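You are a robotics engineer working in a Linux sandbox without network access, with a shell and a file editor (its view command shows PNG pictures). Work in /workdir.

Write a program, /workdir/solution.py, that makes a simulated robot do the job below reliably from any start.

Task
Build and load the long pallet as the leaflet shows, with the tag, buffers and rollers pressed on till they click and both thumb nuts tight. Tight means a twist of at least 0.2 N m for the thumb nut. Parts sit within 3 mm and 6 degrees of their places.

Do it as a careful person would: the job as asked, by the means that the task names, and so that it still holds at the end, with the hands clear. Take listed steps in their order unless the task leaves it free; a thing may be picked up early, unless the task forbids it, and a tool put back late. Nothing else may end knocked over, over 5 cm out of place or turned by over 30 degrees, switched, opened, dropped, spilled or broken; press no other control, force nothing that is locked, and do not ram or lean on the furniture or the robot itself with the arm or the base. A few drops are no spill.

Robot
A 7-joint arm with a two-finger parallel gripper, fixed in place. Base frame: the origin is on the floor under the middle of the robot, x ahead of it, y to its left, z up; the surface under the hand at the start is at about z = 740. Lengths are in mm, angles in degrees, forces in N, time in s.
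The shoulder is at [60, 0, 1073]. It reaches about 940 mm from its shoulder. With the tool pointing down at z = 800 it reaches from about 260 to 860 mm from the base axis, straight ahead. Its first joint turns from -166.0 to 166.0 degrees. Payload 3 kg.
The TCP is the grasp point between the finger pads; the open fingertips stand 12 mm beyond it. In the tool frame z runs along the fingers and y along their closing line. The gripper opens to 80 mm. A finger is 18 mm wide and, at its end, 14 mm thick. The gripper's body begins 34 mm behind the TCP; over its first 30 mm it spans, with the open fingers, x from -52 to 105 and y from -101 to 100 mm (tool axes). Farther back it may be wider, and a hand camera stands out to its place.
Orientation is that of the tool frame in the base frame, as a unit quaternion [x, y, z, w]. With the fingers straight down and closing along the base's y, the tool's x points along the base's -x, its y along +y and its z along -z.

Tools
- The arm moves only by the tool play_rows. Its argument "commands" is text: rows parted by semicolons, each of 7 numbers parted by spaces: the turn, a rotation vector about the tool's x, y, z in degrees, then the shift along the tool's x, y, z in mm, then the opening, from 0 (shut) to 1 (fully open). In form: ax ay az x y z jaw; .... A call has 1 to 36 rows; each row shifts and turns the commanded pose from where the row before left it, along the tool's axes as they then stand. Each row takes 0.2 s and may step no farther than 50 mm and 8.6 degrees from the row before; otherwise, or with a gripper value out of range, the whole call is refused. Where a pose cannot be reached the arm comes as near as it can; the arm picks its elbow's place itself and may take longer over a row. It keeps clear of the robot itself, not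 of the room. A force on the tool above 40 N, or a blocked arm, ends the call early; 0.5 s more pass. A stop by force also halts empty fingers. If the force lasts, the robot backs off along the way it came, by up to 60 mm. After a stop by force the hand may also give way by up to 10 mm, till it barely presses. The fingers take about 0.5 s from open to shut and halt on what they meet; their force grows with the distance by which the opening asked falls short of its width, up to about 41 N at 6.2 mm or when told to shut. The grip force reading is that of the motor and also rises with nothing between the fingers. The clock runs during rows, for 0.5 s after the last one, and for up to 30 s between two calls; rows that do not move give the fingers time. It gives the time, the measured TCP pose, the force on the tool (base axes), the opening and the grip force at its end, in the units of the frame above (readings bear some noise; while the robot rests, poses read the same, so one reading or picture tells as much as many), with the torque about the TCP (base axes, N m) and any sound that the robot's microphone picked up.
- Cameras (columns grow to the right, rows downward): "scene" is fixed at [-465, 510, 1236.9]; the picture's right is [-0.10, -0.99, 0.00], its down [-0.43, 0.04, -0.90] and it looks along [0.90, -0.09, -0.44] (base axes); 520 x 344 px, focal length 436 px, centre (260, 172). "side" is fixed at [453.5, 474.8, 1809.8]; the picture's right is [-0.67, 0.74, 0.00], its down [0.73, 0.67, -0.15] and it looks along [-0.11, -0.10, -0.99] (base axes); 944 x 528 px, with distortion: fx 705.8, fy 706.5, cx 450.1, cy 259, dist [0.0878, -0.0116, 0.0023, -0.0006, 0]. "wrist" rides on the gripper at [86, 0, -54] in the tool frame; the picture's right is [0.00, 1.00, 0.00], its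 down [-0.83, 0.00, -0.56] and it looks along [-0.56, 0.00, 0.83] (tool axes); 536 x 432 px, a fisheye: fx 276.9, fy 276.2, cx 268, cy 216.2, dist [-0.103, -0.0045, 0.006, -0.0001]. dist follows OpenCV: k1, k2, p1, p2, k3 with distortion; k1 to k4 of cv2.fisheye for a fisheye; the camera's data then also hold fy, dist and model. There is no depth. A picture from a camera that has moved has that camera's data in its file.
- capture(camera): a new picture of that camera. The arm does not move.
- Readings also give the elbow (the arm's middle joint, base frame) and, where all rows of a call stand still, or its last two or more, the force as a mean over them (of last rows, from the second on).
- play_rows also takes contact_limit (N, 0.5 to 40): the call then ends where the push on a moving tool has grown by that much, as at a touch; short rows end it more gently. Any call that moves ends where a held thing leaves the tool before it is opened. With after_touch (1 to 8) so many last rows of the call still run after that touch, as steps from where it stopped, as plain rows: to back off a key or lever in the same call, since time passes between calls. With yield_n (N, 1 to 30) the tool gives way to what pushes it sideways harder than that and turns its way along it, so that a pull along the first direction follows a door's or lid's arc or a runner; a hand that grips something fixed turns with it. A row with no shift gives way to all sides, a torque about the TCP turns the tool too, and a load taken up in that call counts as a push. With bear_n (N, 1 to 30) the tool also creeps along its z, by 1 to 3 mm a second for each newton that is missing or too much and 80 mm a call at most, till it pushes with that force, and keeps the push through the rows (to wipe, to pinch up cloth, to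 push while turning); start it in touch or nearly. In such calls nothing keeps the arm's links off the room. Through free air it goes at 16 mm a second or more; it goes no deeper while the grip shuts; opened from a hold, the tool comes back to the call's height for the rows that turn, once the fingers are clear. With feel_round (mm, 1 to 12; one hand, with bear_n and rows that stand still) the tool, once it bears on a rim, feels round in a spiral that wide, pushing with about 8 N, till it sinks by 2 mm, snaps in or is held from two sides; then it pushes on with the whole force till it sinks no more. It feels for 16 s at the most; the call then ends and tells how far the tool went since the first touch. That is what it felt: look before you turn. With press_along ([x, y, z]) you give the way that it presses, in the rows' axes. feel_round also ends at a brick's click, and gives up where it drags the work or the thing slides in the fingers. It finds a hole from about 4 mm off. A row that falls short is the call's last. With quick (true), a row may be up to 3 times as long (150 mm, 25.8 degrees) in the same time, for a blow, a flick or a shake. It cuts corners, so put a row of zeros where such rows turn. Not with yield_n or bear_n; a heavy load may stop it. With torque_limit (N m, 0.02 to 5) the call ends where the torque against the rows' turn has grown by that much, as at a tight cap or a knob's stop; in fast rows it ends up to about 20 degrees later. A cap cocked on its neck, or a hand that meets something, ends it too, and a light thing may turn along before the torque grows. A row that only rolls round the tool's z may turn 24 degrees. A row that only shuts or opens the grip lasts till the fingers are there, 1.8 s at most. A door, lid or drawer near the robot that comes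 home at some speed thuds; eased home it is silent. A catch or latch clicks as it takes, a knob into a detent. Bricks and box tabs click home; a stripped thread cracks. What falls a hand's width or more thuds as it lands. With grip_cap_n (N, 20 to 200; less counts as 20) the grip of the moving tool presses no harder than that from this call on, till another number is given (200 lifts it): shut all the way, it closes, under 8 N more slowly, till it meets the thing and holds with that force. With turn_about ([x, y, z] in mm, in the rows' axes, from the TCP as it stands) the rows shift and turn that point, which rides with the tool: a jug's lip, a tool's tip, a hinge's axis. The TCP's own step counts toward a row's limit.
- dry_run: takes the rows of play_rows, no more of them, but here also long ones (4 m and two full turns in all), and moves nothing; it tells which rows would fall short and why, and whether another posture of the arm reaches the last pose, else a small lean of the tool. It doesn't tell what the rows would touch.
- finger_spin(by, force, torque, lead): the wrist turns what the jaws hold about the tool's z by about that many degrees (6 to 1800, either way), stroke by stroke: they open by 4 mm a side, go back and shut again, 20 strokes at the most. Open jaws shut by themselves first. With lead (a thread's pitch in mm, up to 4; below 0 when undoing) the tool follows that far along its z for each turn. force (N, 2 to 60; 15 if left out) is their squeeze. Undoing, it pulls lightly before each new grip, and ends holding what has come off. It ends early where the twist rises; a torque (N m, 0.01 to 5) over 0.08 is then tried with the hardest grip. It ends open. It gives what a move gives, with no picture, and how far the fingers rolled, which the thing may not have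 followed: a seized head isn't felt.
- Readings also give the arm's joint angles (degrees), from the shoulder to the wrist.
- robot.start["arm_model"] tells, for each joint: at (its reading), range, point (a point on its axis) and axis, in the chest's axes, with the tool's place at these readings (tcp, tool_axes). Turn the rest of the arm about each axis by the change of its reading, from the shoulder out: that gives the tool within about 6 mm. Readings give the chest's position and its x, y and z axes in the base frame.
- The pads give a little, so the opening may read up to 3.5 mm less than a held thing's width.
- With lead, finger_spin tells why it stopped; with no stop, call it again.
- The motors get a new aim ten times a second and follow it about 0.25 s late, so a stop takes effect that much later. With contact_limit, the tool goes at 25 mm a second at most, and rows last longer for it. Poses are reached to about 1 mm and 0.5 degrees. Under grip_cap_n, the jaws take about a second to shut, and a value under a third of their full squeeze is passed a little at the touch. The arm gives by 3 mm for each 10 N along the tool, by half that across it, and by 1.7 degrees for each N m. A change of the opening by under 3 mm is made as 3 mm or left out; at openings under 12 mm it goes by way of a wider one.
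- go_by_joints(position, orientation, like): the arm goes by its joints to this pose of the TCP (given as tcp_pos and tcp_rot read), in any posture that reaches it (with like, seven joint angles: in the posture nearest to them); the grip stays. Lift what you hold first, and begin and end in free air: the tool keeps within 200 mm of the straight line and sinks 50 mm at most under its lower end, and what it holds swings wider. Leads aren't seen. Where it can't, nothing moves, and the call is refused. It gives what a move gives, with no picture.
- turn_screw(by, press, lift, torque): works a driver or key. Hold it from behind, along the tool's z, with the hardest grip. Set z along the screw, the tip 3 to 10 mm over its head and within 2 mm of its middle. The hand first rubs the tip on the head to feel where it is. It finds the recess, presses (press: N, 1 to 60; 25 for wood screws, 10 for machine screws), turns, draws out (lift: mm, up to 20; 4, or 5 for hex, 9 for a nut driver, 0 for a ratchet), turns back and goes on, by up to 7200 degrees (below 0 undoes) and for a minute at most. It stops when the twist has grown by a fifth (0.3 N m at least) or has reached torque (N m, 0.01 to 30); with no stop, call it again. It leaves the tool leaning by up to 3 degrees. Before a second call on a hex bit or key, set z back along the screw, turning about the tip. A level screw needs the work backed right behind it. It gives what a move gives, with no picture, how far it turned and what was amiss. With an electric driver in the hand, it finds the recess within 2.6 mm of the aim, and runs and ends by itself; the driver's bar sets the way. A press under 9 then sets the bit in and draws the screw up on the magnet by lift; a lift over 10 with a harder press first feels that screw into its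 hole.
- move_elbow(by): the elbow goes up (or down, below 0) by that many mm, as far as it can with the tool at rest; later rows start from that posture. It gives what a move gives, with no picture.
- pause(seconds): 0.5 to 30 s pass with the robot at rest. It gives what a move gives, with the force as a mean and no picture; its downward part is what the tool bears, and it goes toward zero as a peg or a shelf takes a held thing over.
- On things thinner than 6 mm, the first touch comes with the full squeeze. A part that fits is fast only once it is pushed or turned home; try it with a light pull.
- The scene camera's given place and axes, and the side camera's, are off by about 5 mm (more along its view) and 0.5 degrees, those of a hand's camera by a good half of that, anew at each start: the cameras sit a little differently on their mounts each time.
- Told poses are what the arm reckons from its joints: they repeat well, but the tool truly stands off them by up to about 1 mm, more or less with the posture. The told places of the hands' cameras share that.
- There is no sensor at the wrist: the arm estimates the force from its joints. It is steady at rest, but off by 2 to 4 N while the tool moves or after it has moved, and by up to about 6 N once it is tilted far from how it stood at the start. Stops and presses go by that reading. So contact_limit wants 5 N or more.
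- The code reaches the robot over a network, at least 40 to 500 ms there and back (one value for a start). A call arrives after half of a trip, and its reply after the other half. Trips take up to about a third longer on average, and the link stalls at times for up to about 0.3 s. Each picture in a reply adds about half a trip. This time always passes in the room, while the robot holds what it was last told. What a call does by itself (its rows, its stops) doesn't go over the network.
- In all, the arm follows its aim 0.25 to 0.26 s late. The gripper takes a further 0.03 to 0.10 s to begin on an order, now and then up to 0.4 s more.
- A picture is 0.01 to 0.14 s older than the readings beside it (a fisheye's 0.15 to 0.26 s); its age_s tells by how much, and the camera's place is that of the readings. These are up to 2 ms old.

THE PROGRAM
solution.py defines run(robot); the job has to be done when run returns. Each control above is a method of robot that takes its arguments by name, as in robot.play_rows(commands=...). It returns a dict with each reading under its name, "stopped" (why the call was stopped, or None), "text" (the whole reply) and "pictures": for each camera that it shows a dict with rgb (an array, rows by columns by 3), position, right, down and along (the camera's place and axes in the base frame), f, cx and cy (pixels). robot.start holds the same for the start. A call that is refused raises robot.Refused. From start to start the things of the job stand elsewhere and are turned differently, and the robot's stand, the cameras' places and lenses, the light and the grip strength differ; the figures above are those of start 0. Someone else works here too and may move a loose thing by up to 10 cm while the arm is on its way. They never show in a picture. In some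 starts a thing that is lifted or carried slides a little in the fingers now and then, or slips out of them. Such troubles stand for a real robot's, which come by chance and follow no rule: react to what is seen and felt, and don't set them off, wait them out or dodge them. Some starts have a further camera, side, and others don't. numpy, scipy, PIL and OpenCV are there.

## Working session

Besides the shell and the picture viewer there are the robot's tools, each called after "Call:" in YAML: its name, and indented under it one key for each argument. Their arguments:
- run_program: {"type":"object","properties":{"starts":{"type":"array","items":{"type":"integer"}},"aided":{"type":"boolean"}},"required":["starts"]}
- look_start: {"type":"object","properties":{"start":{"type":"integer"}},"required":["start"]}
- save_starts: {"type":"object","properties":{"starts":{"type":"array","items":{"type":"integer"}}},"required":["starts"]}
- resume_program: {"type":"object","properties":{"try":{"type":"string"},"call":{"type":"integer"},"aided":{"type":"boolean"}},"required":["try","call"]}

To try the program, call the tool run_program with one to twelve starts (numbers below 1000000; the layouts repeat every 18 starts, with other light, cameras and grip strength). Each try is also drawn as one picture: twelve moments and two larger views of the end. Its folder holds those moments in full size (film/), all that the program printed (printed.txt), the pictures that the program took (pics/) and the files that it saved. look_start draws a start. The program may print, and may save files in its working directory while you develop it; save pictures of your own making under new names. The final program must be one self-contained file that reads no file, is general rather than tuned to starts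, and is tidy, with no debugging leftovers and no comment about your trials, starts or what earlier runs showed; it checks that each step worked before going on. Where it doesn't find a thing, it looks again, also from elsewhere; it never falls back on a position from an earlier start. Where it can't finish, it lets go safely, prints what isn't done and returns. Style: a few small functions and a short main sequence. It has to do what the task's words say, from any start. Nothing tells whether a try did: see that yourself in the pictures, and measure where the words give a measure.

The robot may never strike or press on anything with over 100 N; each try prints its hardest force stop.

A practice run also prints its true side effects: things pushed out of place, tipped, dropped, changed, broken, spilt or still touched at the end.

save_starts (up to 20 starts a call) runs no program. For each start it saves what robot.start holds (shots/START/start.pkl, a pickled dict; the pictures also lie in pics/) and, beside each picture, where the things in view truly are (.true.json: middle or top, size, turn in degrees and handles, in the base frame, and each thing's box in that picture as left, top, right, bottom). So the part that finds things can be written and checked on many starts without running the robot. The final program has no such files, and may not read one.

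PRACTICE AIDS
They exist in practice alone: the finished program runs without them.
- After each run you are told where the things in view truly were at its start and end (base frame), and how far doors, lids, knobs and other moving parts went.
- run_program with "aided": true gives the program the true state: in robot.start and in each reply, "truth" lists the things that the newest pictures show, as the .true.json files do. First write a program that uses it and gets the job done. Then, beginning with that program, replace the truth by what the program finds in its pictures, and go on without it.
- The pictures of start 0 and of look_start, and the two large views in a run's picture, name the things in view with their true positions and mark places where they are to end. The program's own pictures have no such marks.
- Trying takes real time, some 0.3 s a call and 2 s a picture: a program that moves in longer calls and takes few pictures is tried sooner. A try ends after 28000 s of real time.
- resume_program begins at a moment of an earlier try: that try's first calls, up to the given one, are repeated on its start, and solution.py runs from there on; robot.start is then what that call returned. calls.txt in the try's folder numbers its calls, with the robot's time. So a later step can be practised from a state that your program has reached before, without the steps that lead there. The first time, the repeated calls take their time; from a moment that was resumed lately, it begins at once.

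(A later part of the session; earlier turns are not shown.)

View /workdir/tmp/side0.png

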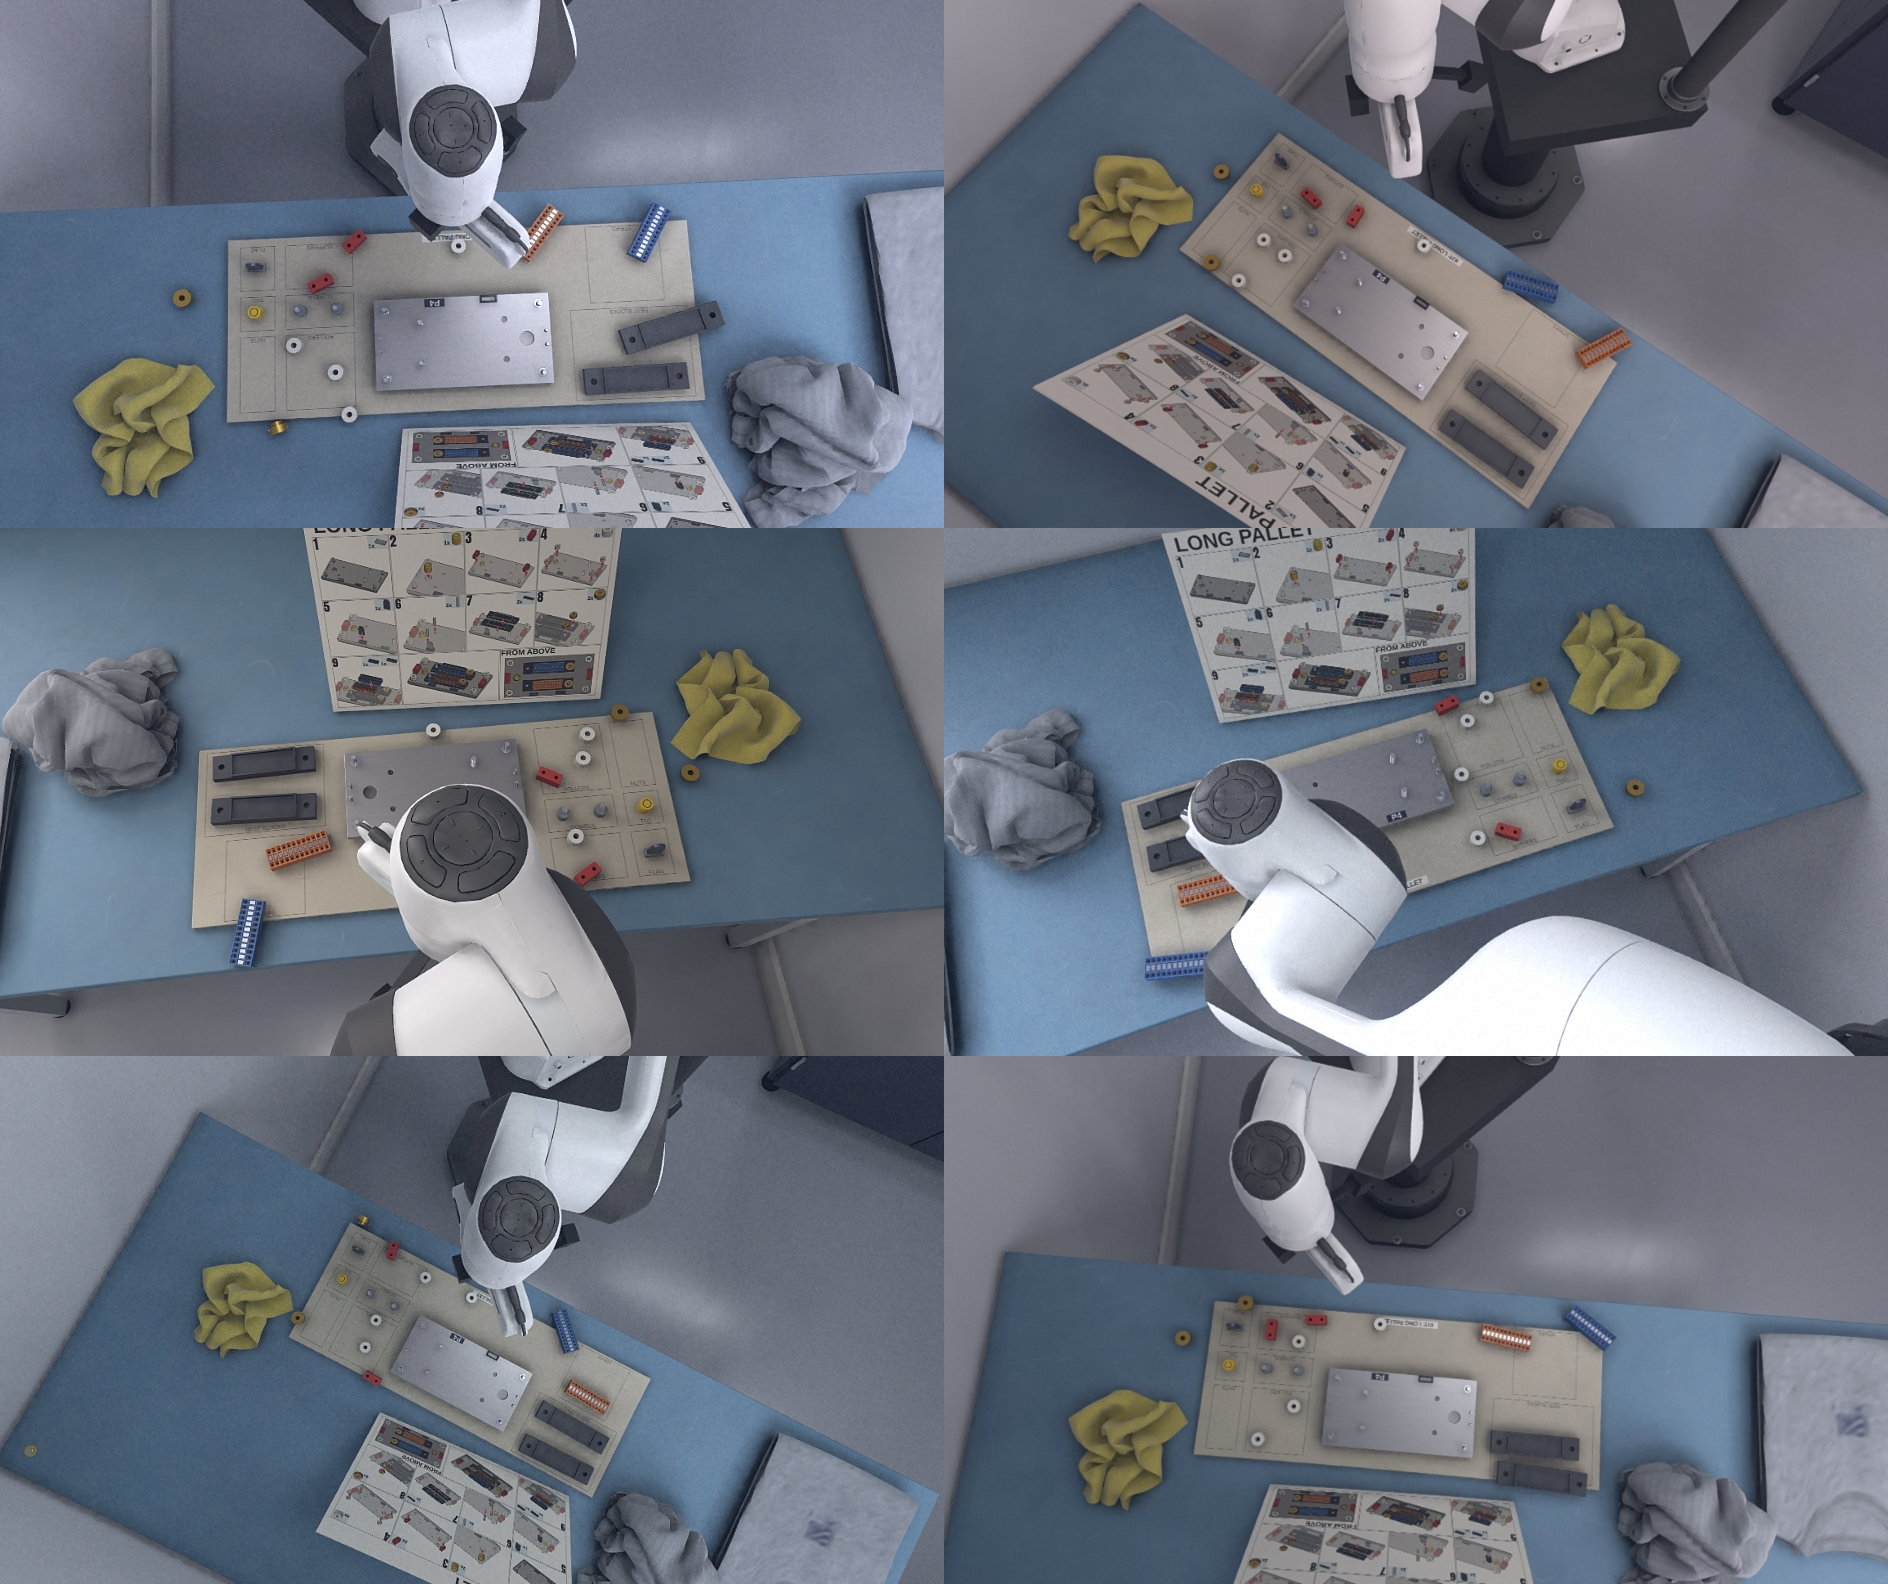

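View /workdir/tmp/side1.png

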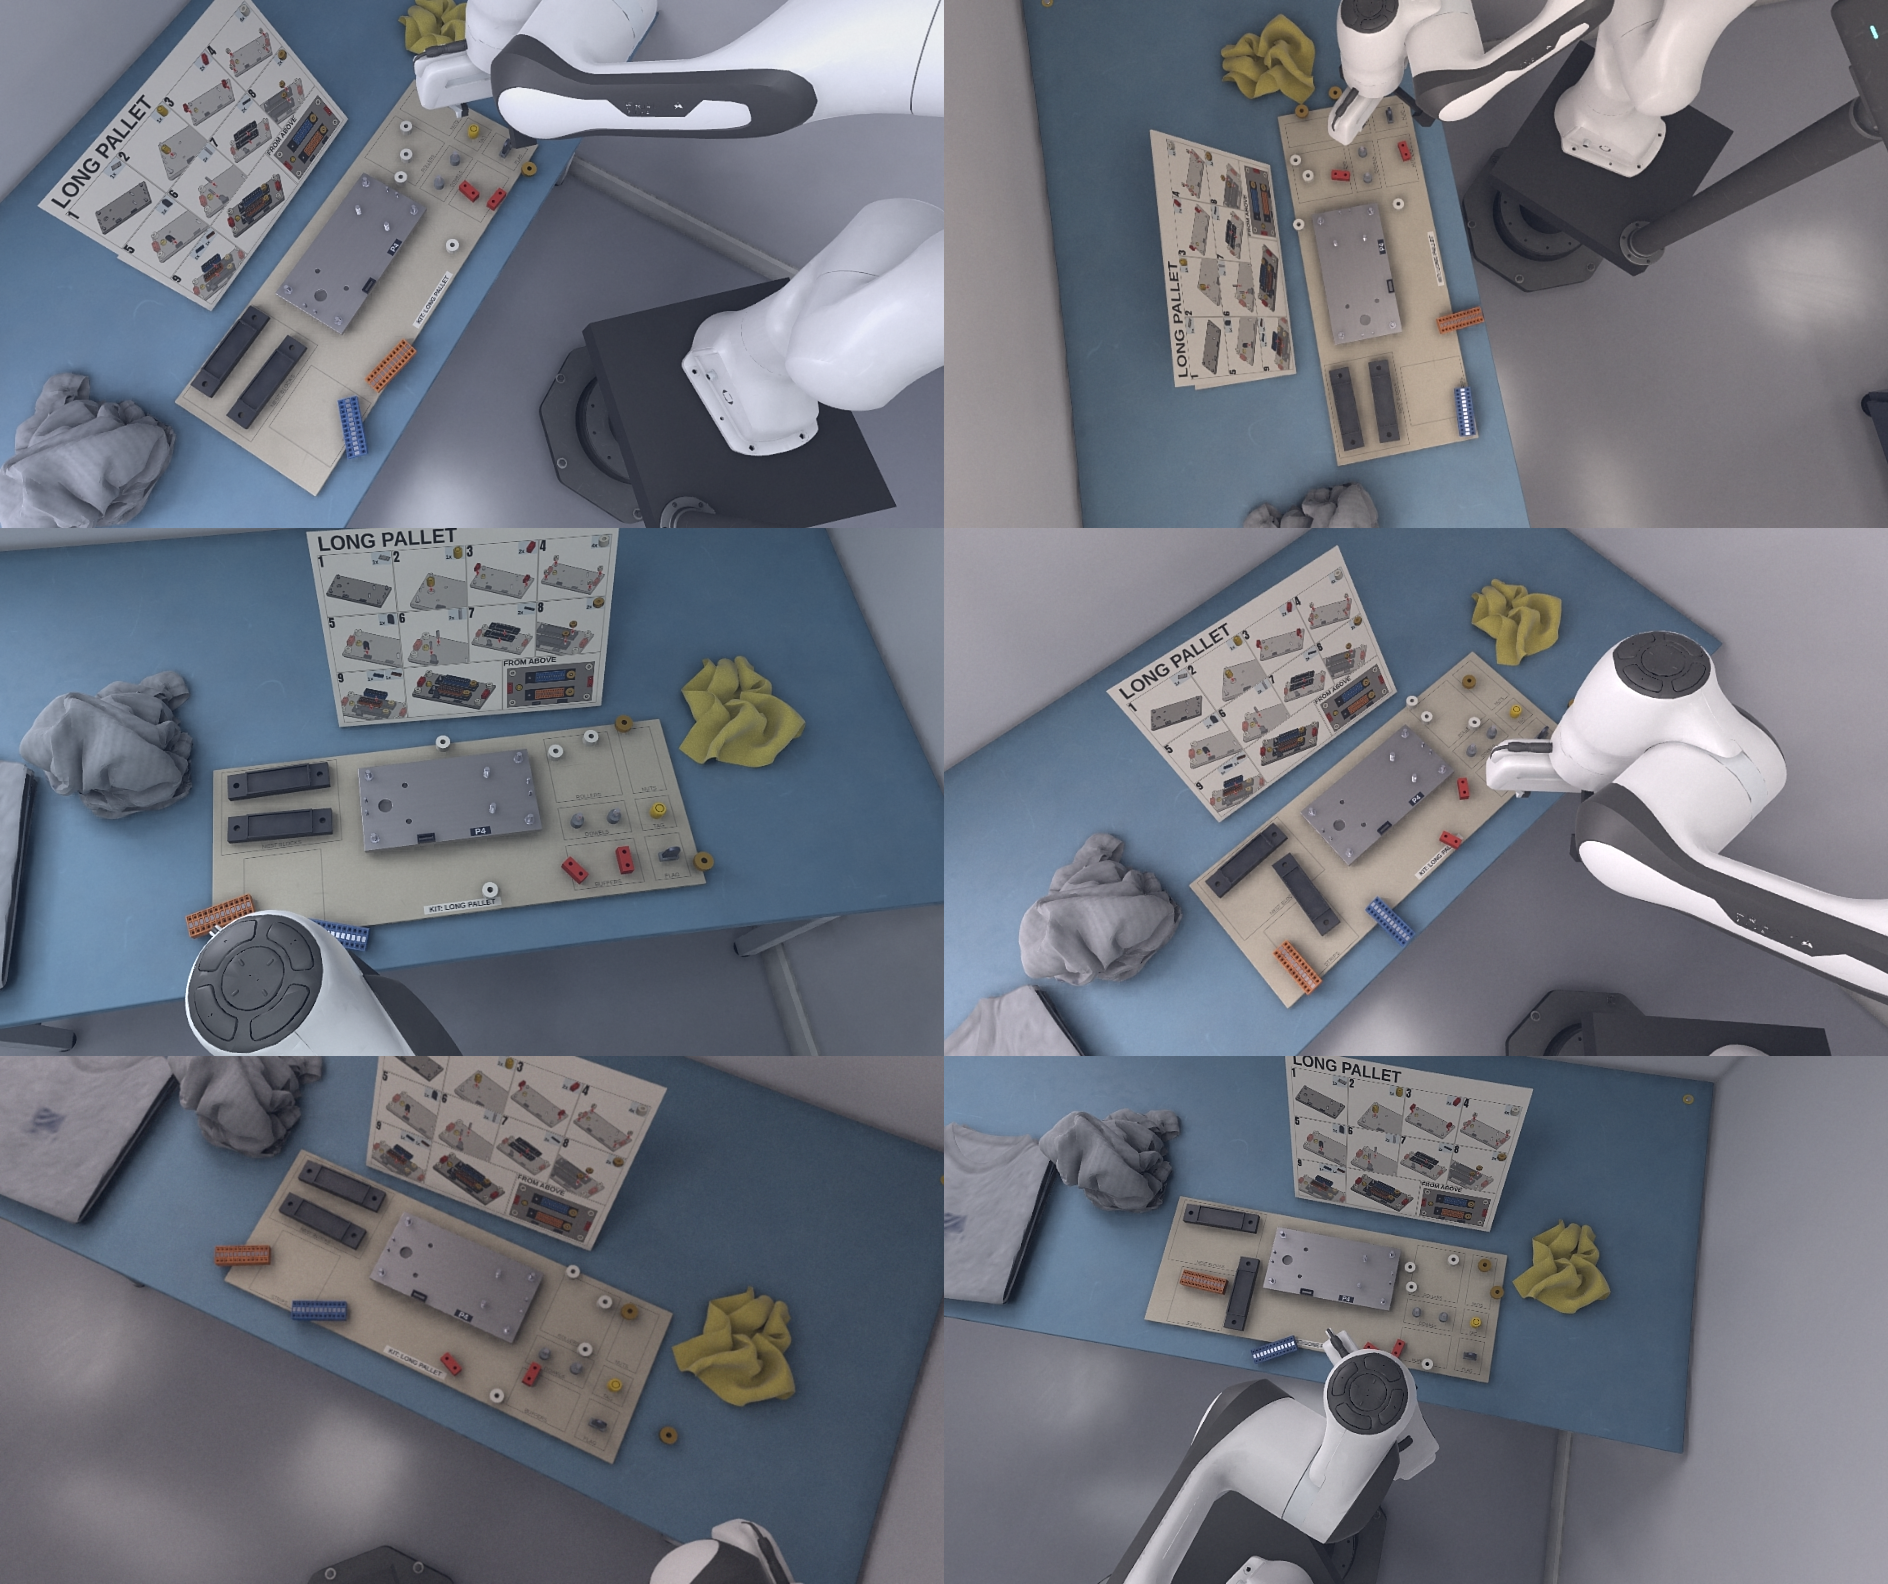

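View /workdir/tmp/side2.png

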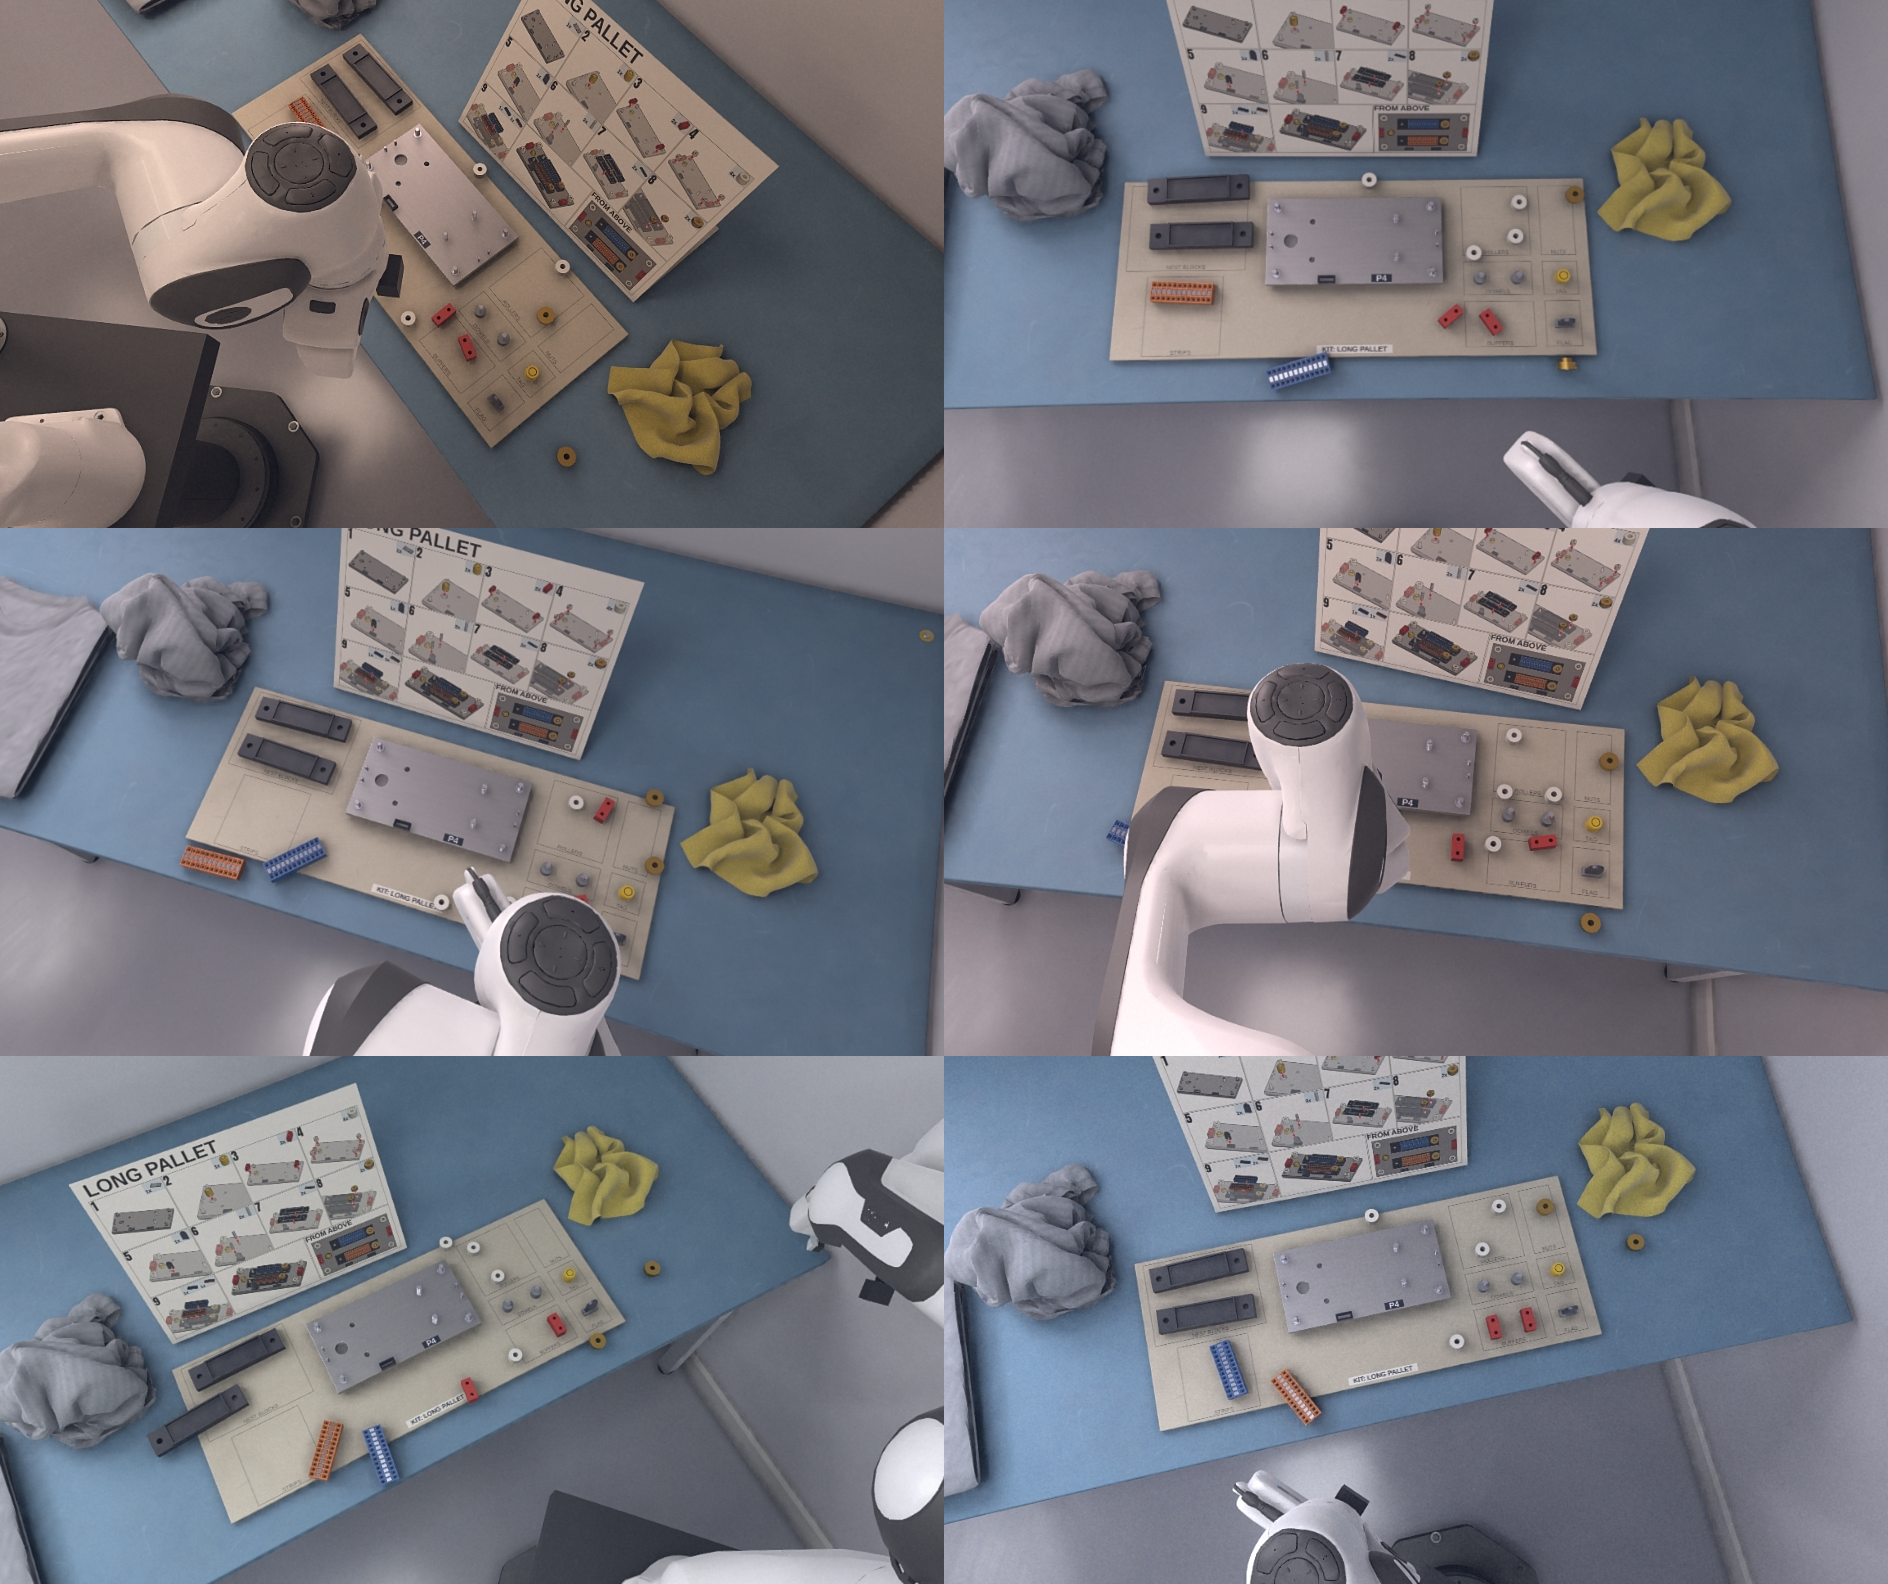

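```bash
cd /workdir; cat > tmp/tab.py <<'E'
import json,numpy as np
for i in range(18):
    T={}
    for c in ['side','wrist','scene']:
        for t in json.load(open(f'shots/{i}/pics/000_{c}.true.json'))['things']:
            T[(t['name'],tuple(t['centre']))]=t
    T=list(T.values())
    tag=[t for t in T if t['name']=='data tag']
    fl=[t for t in T if t['name']=='sensor flag']
    ref=(tag or fl)[0]
    a=np.radians(ref['yaw']);R=np.array([[np.cos(a),np.sin(a)],[-np.sin(a),np.cos(a)]])
    print('==',i,len(T),ref['name'],ref['centre'],ref['yaw'],'base at',(R@(-np.array(ref['centre'][:2]))).round())
    s=''
    for t in sorted(T,key=lambda t:t['name']):
        p=R@(np.array(t['centre'][:2])-ref['centre'][:2])
        s+=f"{t['name'].split()[-1]}({p[0]:.0f},{p[1]:.0f},{t['centre'][2]:.0f}|{(t['yaw']-ref['yaw']+180)%360-180:.0f}{'|T%d'%t['tilt'] if t['tilt'] else ''}) "
    print(s)
E
python3 tmp/tab.py
```

```text
== 0 16 data tag [585.0, 211.0, 758.0] -45.0 base at [-264. -563.]
roller(-305,-86,755|38) roller(-115,93,755|102) roller(-55,51,755|97) roller(-134,154,755|19) tag(0,0,758|0) pin(-120,1,765|0) pin(-64,1,765|0) buffer(-148,-100,757|132) buffer(-95,-39,757|115) block(-554,122,756|1) block(-613,50,756|15) flag(-0,-68,768|0) strip(-428,-101,756|50) strip(-593,-94,756|60) nut(-30,167,753|-162|T90) nut(109,-27,748|17) 
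== 1 16 data tag [621.0, 246.0, 758.0] -45.0 base at [-265. -613.]
roller(-111,63,755|14) roller(-76,141,755|38) roller(-291,-88,755|179) roller(-65,62,755|0) tag(0,0,758|0) pin(-120,0,765|0) pin(-65,0,765|0) buffer(-83,-45,757|81) buffer(-165,-63,757|-174) block(-555,122,756|1) block(-555,50,756|-2) flag(-0,-68,768|0) strip(-624,-117,756|63|T10) strip(-477,-136,752|19|T9) nut(-20,143,756|-42) nut(74,6,748|163) 
== 2 16 data tag [550.0, 317.0, 758.0] -45.0 base at [-165. -613.]
roller(-107,-37,755|-72) roller(-65,122,755|0) roller(-298,151,755|5) roller(-78,83,755|20) tag(0,0,758|0) pin(-120,0,765|0) pin(-65,0,765|0) buffer(-132,59,757|-120) buffer(-100,-93,757|121) block(-554,122,756|1) block(-555,50,756|-2) flag(-0,-68,768|0) strip(-506,-19,756|14) strip(-576,-127,754|77|T8) nut(-10,153,756|167) nut(78,47,748|98) 
== 3 16 data tag [515.0, 281.0, 758.0] -45.0 base at [-165. -563.]
roller(-148,34,755|67) roller(-66,146,755|-154) roller(-161,-69,755|-6) roller(-109,117,755|-96) tag(0,0,758|0) pin(-120,0,765|0) pin(-65,0,765|0) buffer(-130,154,757|-82) buffer(-114,-73,757|55) block(-555,122,756|1) block(-555,50,756|-2) flag(-0,-68,768|0) strip(-555,-18,756|-3) strip(-619,-110,756|167) nut(23,141,756|-174) nut(98,-66,748|-89) 
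== 4 16 data tag [585.0, 352.0, 758.0] -45.0 base at [-165. -663.]
roller(-107,103,755|2) roller(-149,-81,755|-67) roller(-252,-88,755|168) roller(-100,43,755|-57) tag(0,0,758|0) pin(-120,1,765|0) buffer(-148,151,757|87) buffer(-63,-100,757|-166) block(-555,122,756|2) block(-555,50,756|-2) board(-305,22,751|0) flag(-0,-68,768|0) strip(-555,-18,756|-3) strip(-455,-117,755|134|T11) nut(42,112,756|14) nut(21,-126,753|-178|T90) 
== 5 16 data tag [656.0, 281.0, 758.0] -45.0 base at [-265. -663.]
roller(-257,-93,755|90) roller(-65,123,755|0) roller(-120,62,755|0) roller(-116,-51,755|20) tag(0,0,758|0) pin(-120,0,765|0) pin(-65,0,765|0) buffer(-143,-92,757|96) buffer(-65,-68,757|0) block(-555,146,756|-2) block(-541,93,756|0) flag(-0,-68,768|0) strip(-482,-89,756|-9) strip(-629,-120,755|-37|T11) nut(-16,-112,756|-102) nut(88,-40,748|13) 
== 6 16 data tag [550.0, 317.0, 758.0] -45.0 base at [-165. -613.]
roller(-146,63,755|7) roller(-56,110,755|-33) roller(-104,78,755|154) roller(-209,-82,755|53) tag(0,0,758|0) pin(-120,0,765|0) pin(-65,0,765|0) buffer(-106,-54,757|167) buffer(-93,-103,757|-97) block(-546,129,756|-180) block(-555,50,756|-2) flag(-0,-68,768|0) strip(-435,-104,756|-11) strip(-544,-105,756|45) nut(-11,-122,749|55|T7) nut(131,-22,748|9) 
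== 7 16 data tag [444.0, 281.0, 758.0] -45.0 base at [-115. -513.]
roller(-58,136,755|86) roller(-190,151,755|35) roller(-185,-49,755|-31) roller(-94,117,755|-176) tag(0,0,758|0) pin(-120,0,765|0) pin(-65,0,765|0) buffer(-105,52,757|-17) buffer(-79,-82,757|-82) block(-555,122,756|2) block(-555,50,756|-2) flag(-0,-68,768|0) strip(-434,-123,755|-85|T9) strip(-603,-95,756|175) nut(40,105,756|14) nut(70,32,748|67) 
== 8 16 data tag [585.0, 281.0, 758.0] -45.0 base at [-215. -612.]
roller(-264,-87,755|66) roller(-301,153,755|-59) roller(-131,115,755|-34) roller(-71,134,755|-110) tag(0,0,758|0) pin(-120,1,765|0) pin(-64,1,765|0) buffer(-139,-74,757|36) buffer(-65,-68,757|0) block(-555,122,756|1) block(-555,50,756|-2) flag(-0,-68,768|0) strip(-639,-74,756|-166) strip(-484,-120,754|-16|T14) nut(-17,150,756|-155) nut(44,-83,756|174) 
== 9 16 data tag [692.0, 317.0, 758.0] -45.0 base at [-265. -713.]
roller(-130,151,755|163) roller(-133,107,755|-37) roller(-84,-39,755|-173) roller(-75,37,755|140) tag(0,0,758|0) pin(-120,0,765|0) pin(-65,0,765|0) buffer(-272,-97,757|19) buffer(-186,-43,757|143) block(-555,121,756|1) block(-519,7,756|-95) flag(-1,-69,768|0) strip(-604,-76,756|-89) strip(-445,-126,754|94|T8) nut(-18,106,756|155) nut(97,-69,748|-42) 
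== 10 16 data tag [585.0, 352.0, 758.0] -45.0 base at [-165. -663.]
roller(-162,-95,755|153) roller(-64,122,755|0) roller(-64,34,755|-172) roller(-133,148,755|146) tag(0,0,758|0) pin(-120,1,765|0) pin(-64,1,765|0) buffer(-250,-81,757|-114) buffer(-126,-40,757|-4) block(-555,122,756|1) block(-555,50,756|-2) flag(-0,-68,768|0) strip(-643,-62,756|-153) strip(-484,-93,756|-155) nut(-23,124,756|-3) nut(105,-35,748|8) 
== 11 16 data tag [656.0, 211.0, 758.0] -45.0 base at [-315. -613.]
roller(-149,90,755|-5) roller(-64,122,755|0) roller(-81,-100,755|-74) roller(-139,49,755|129) tag(0,0,758|0) pin(-120,0,765|0) pin(-65,0,765|0) buffer(-144,-81,757|166) buffer(-192,-93,757|-115) block(-554,122,756|2) block(-476,-26,756|91) flag(-0,-68,768|0) strip(-554,-18,756|-3) strip(-385,-126,754|29|T10) nut(0,122,756|0) nut(33,70,756|35) 
== 12 16 data tag [656.0, 211.0, 758.0] -45.0 base at [-315. -613.]
roller(-240,-88,755|112) roller(-307,150,755|3) roller(-95,145,755|40) roller(-177,-94,755|100) tag(0,0,758|0) pin(-120,0,765|0) pin(-65,0,765|0) buffer(-148,-48,757|-178) buffer(-88,-51,757|-107) block(-554,122,756|1) block(-555,50,756|-2) flag(-0,-68,768|0) strip(-554,-18,756|-3) strip(-525,-87,756|-141) nut(-53,73,756|92) nut(119,-37,748|-93) 
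== 13 16 data tag [656.0, 281.0, 758.0] -45.0 base at [-265. -663.]
roller(-57,115,755|-23) roller(-284,153,755|-9) roller(-128,37,755|60) roller(-65,62,755|0) tag(0,0,758|0) pin(-120,0,765|0) pin(-65,0,765|0) buffer(-165,-57,757|-51) buffer(-107,-66,757|-146) block(-541,142,756|-177) block(-533,69,756|1) flag(-0,-68,768|0) strip(-555,-18,756|-3) strip(-385,-132,753|16|T10) nut(27,126,756|146) nut(-1,-126,753|0|T90) 
== 14 16 data tag [656.0, 352.0, 758.0] -45.0 base at [-215. -713.]
roller(-158,-68,755|110) roller(-103,113,755|-87) roller(-255,-95,755|137) roller(-62,-100,755|147) tag(0,0,758|0) pin(-120,0,765|0) pin(-65,0,765|0) buffer(-59,115,757|-16) buffer(-69,-37,757|118) block(-555,122,756|1) block(-555,50,756|-2) flag(-0,-68,768|0) strip(-598,-137,748|2) strip(-482,-98,756|-135) nut(9,156,756|16) nut(30,52,756|3) 
== 15 16 data tag [692.0, 246.0, 758.0] -45.0 base at [-315. -663.]
roller(-120,122,755|0) roller(-139,-46,755|159) roller(-129,33,755|114) roller(-58,37,755|-40) tag(0,0,758|0) pin(-120,0,765|0) pin(-65,0,765|0) buffer(-188,-57,757|-178) buffer(-71,-35,757|-76) block(-556,122,756|1) block(-556,49,756|-2) flag(-1,-69,768|0) strip(-511,-83,756|-21) strip(-631,-98,756|163) nut(19,97,756|-3) nut(-1,-139,748|-145) 
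== 16 16 data tag [515.0, 281.0, 758.0] -45.0 base at [-165. -563.]
roller(-121,122,755|0) roller(-153,-83,755|173) roller(-158,153,755|27) roller(-109,55,755|-66) tag(0,0,758|0) pin(-120,0,765|0) pin(-65,0,765|0) buffer(-247,-100,757|174) buffer(-65,-68,757|0) block(-555,122,756|2) block(-643,57,756|5) flag(-0,-68,768|0) strip(-489,-81,756|-129) strip(-417,-126,754|-96|T8) nut(-20,-122,749|90|T7) nut(134,-52,748|77) 
== 17 16 data tag [656.0, 281.0, 758.0] -45.0 base at [-265. -663.]
roller(-269,151,755|178) roller(-65,123,755|0) roller(-182,-78,755|-153) roller(-108,59,755|-138) tag(0,0,758|0) pin(-120,0,765|0) pin(-65,0,765|0) buffer(-120,-68,757|0) buffer(-65,-68,757|0) block(-555,122,756|2) block(-555,50,756|-2) flag(-0,-68,768|0) strip(-443,-107,756|-62) strip(-536,-44,756|-80) nut(6,105,756|110) nut(133,18,748|36) 
```

Call:
look_start:
  start: 8

```text
t: 0.0
tcp_pos: [75.2, 400.9, 1086.6]
tcp_rot: [0.0, 1.0, 0.001, -0.001]
force: [0.0, 0.0, 0.0]
wrist_torque: [0.0, 0.0, 0.0]
gripper_width: 79.9
grip_force: 0.0
joint angles: [70.6, -27.6, 15.7, 143.2, 8.1, 63.7, 80.9]
elbow: [14.1, -63.9, 1390.0]
chest position: [0.0, -0.0, 1073.0]
chest axes: [[1.0, 0.0, 0.0], [0.0, 1.0, 0.0], [0.0, 0.0, 1.0]]
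pictures: runs/002_start8/pics/000_scene.png, runs/002_start8/pics/000_wrist.png, runs/002_start8/pics/000_side.png
```

View /workdir/runs/002_start8/pics/000_side.png

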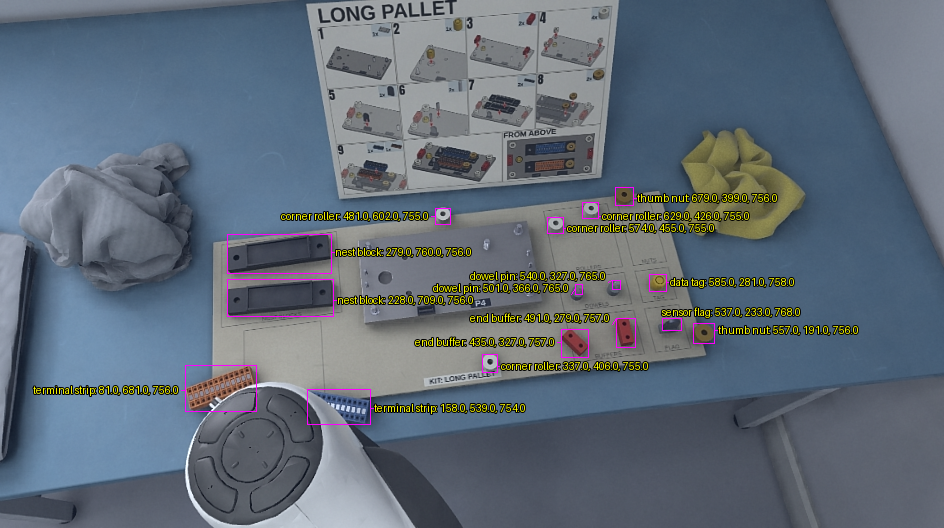

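```bash
cd /workdir; python3 -c "
import json,glob
for f in sorted(glob.glob('shots/*/pics/*.true.json')):
    d=json.load(open(f))
    ex=[k for k in d if k not in('time_s','things')]
    if ex: print(f,ex)
    for t in d['things']:
        if t['name'].split()[-1] not in ('roller','tag','pin','buffer','block','flag','strip','nut'): print(f,t)
"; ls runs runs/*
```

```text
shots/4/pics/000_scene.true.json {'name': 'pallet kit board', 'centre': [385.0, 583.0, 751.0], 'size': [700.0, 270.0, 23.0], 'yaw': -45.0, 'tilt': 0, 'foot_top_z': [740.0, 763.0], 'box': [43, 176, 364, 344]}
shots/4/pics/000_side.true.json {'name': 'pallet kit board', 'centre': [385.0, 583.0, 751.0], 'size': [700.0, 270.0, 23.0], 'yaw': -45.0, 'tilt': 0, 'foot_top_z': [740.0, 763.0], 'box': [287, 166, 652, 443]}
shots/4/pics/000_wrist.true.json {'name': 'pallet kit board', 'centre': [385.0, 583.0, 751.0], 'size': [700.0, 270.0, 23.0], 'yaw': -45.0, 'tilt': 0, 'foot_top_z': [740.0, 763.0], 'box': [161, -39, 507, 288]}
runs:
002_start8

runs/002_start8:
pics
```

```bash
cd /workdir; mkdir -p dev; cat > dev/cam.py <<'E'
import numpy as np, cv2, json, pickle
def load(path):
    c=json.load(open(path.replace('.png','.json')))
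    for k in ('position','right','down','along'): c[k]=np.array(c[k],float)
    c['rgb']=cv2.imread(path)[:,:,::-1].copy()
    return c
def Rc(c):
    M=np.array([c['right'],c['down'],c['along']]).T
    u,_,vt=np.linalg.svd(M); return u@vt
def project(c,P):
    P=np.asarray(P,float); q=(P-c['position'])@Rc(c)
    m=c.get('model'); fy=c.get('fy',c['f'])
    if m=='fisheye':
        r=np.hypot(q[...,0],q[...,1])+1e-12; th=np.arctan2(r,q[...,2]); k=c['dist']
        td=th*(1+k[0]*th**2+k[1]*th**4+k[2]*th**6+k[3]*th**8)
        x=q[...,0]/r*td;y=q[...,1]/r*td
    else:
        x=q[...,0]/q[...,2];y=q[...,1]/q[...,2]
        if m=='radial':
            k1,k2,p1,p2,k3=c['dist'];r2=x*x+y*y;g=1+k1*r2+k2*r2**2+k3*r2**3
            x,y=x*g+2*p1*x*y+p2*(r2+2*x*x),y*g+p1*(r2+2*y*y)+2*p2*x*y
    return np.stack([c['f']*x+c['cx'],fy*y+c['cy']],-1)
def ray(c,px):
    px=np.asarray(px,float).reshape(-1,2);fy=c.get('fy',c['f'])
    x=(px[:,0]-c['cx'])/c['f'];y=(px[:,1]-c['cy'])/fy;m=c.get('model')
    if m=='fisheye':
        td=np.hypot(x,y)+1e-12;th=td.copy();k=c['dist']
        for _ in range(20):
            th=th-(th*(1+k[0]*th**2+k[1]*th**4+k[2]*th**6+k[3]*th**8)-td)/(1+3*k[0]*th**2+5*k[1]*th**4+7*k[2]*th**6+9*k[3]*th**8)
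        d=np.stack([x/td*np.sin(th),y/td*np.sin(th),np.cos(th)],-1)
    else:
        if m=='radial':
            u=cv2.undistortPoints(np.stack([x,y],-1)[:,None],np.eye(3),np.array(c['dist'],float))[:,0];x,y=u[:,0],u[:,1]
        d=np.stack([x,y,np.ones_like(x)],-1);d/=np.linalg.norm(d,axis=1)[:,None]
    return d@Rc(c).T
def onplane(c,px,z):
    d=ray(c,px);return c['position']+d*((z-c['position'][2])/d[:,2])[:,None]
def triang(obs):
    A=np.zeros((3,3));b=np.zeros(3)
    for o,d in obs:
        M=np.eye(3)-np.outer(d,d);A+=M;b+=M@o
    return np.linalg.solve(A,b)
def tagframe(i):
    for t in json.load(open(f'/workdir/shots/{i}/pics/000_side.true.json'))['things']+json.load(open(f'/workdir/shots/{i}/pics/000_scene.true.json'))['things']:
        if t['name']=='data tag': o=np.array(t['centre'][:2]+[0.])
    s=np.sqrt(.5);R=np.array([[s,s,0],[-s,s,0],[0,0,1]])
    return o,R
E
cat > tmp/a.py <<'E'
import sys;sys.path.insert(0,'dev')
from cam import *
def ob(i,px):
    c=load(f'shots/{i}/pics/000_side.png');o,R=tagframe(i)
    return (c['position']-o)@R, ray(c,px)[0]@R
print('BL',triang([ob(1,(1404-944,447)),ob(6,(211,310)),ob(9,(1222-944,823-528)),ob(7,(1296-944,373))]))
print('BR',triang([ob(1,(1186-944,314)),ob(6,(347,118)),ob(9,(1395-944,692-528)),ob(7,(1271-944,165))]))
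print('TR',triang([ob(1,(1033-944,386)),ob(9,(1340-944,545-528)),ob(7,(1151-944,130)),ob(12,(778,166))]))
print('TL',triang([ob(6,(38,205)),ob(9,(1107-944,691-528)),ob(7,(1175-944,386))]))
c=load('shots/8/pics/000_side.png');o,R=tagframe(8)
print((onplane(c,[(359,240),(528,221),(542,305),(364,324)],763)-o)@R)
E
python3 tmp/a.py
```

```text
BL [-493.26510315  200.0128609   763.18824975]
BR [-65.40990616 219.21573944 716.97362157]
TR [-17.94411553 401.70402262 913.42164738]
TL [-505.8105397   343.8752841  1029.85264456]
[[-433.89977776  121.73581466  763.        ]
 [-174.73321786  121.0628692   763.        ]
 [-177.69836276  -15.70228594  763.        ]
 [-436.68555415  -11.83332668  763.        ]]
```

```bash
cd /workdir; cat > dev/base.py <<'E'
import numpy as np, cv2, pickle, os, time
from scipy.spatial.transform import Rotation as Rot

S2=np.sqrt(.5)
RM=np.array([[S2,S2,0],[-S2,S2,0],[0,0,1]])
def down(yaw, tilt=0.0, roll=0.0):
    # yaw: direction (deg, base) of the tool's -x ; tilt: lean of tool z toward -x
    R0=np.array([[-1,0,0],[0,1,0],[0,0,-1.]])
    return Rot.from_euler('z',yaw,degrees=True).as_matrix()@R0@Rot.from_euler('y',-tilt,degrees=True).as_matrix()@Rot.from_euler('x',roll,degrees=True).as_matrix()
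class Arm:
    def __init__(s,robot):
        s.r=robot;s.last=robot.start;s.jaw=1.0;s.log=[]
        s.p,s.R=s.pose()
    def pose(s):
        return np.array(s.last['tcp_pos'],float),Rot.from_quat(s.last['tcp_rot']).as_matrix()
    def note(s,tag,r):
        s.last=r if 'tcp_pos' in r else s.last
        s.log.append((tag,r))
        return r
    def rows(s,p0,R0,p,R,jaw,step=40,turn=8,hold=0):
        w=Rot.from_matrix(R0.T@R).as_rotvec(degrees=True)
        n=max(1,int(np.ceil(max(np.linalg.norm(p-p0)/step,np.linalg.norm(w)/turn))))
        out=[];Rk=R0
        for k in range(n):
            d=Rk.T@((p-p0)/n);out.append([*(w/n),*d,jaw]);Rk=Rk@Rot.from_rotvec(w/n,degrees=True).as_matrix()
        return out+[[0,0,0,0,0,0,jaw]]*hold
    def play(s,rows,**kw):
        return s.note('play',s.r.play_rows(commands='; '.join(' '.join('%.4f'%v for v in r) for r in rows),**kw))
    def move(s,p=None,R=None,jaw=None,step=40,turn=8,hold=0,**kw):
        p0,R0=s.pose()
        p=p0 if p is None else np.asarray(p,float);R=R0 if R is None else R
        if jaw is not None: s.jaw=jaw
        rows=s.rows(p0,R0,p,R,s.jaw,step,turn,hold)
        for i in range(0,len(rows),36):
            r=s.play(rows[i:i+36],**kw)
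            if r['stopped']: break
        p1,R1=s.pose()
        print('move err',(p1-p).round(2),Rot.from_matrix(R.T@R1).as_rotvec(degrees=True).round(2),'F',r['force'],'w',r['gripper_width'],'t',r['t'],r['stopped'],list(r['pictures']))
        return r
    def snap(s,cam='wrist'):
        r=s.note('snap',s.r.capture(camera=cam));return r['pictures'][cam]
    def save(s):
        pickle.dump(s.log,open('log.pkl','wb'))
E
cat > dev/exp1.py <<'E'
def run(robot):
    print(os.getcwd(),os.listdir('.'))
    a=Arm(robot)
    print(robot.start['truth'])
    o=np.array([585,281,0.])
    W=lambda u,v,z:o+RM@np.array([u,v,z])
    r=a.move(W(-305,-50,1000),down(45));print(r['text']);print(r.keys())
    r=robot.capture(camera='wrist');print(r['text']);print(r.keys())
    for (v,z) in ((150,985),(120,915),(90,850)):
        for u in ((-420,-280,-140) if z!=915 else (-140,-280,-420)):
            a.move(W(u,v,z),down(45,20),hold=1);a.snap()
    for u in (-220,-305,-390):
        a.move(W(u,60,850),down(45),hold=1);a.snap()
    for u in (-390,-305,-220):
        a.move(W(u,40,815),down(45),hold=1);a.snap()
    for u,v in ((-90,0),(0,0),(0,-68),(-100,-68),(-100,90),(-555,60)):
        a.move(W(u,v,830),down(45),hold=1);a.snap()
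    a.save()
E
cat dev/base.py dev/exp1.py > solution.py
```

```text
(no output)
```

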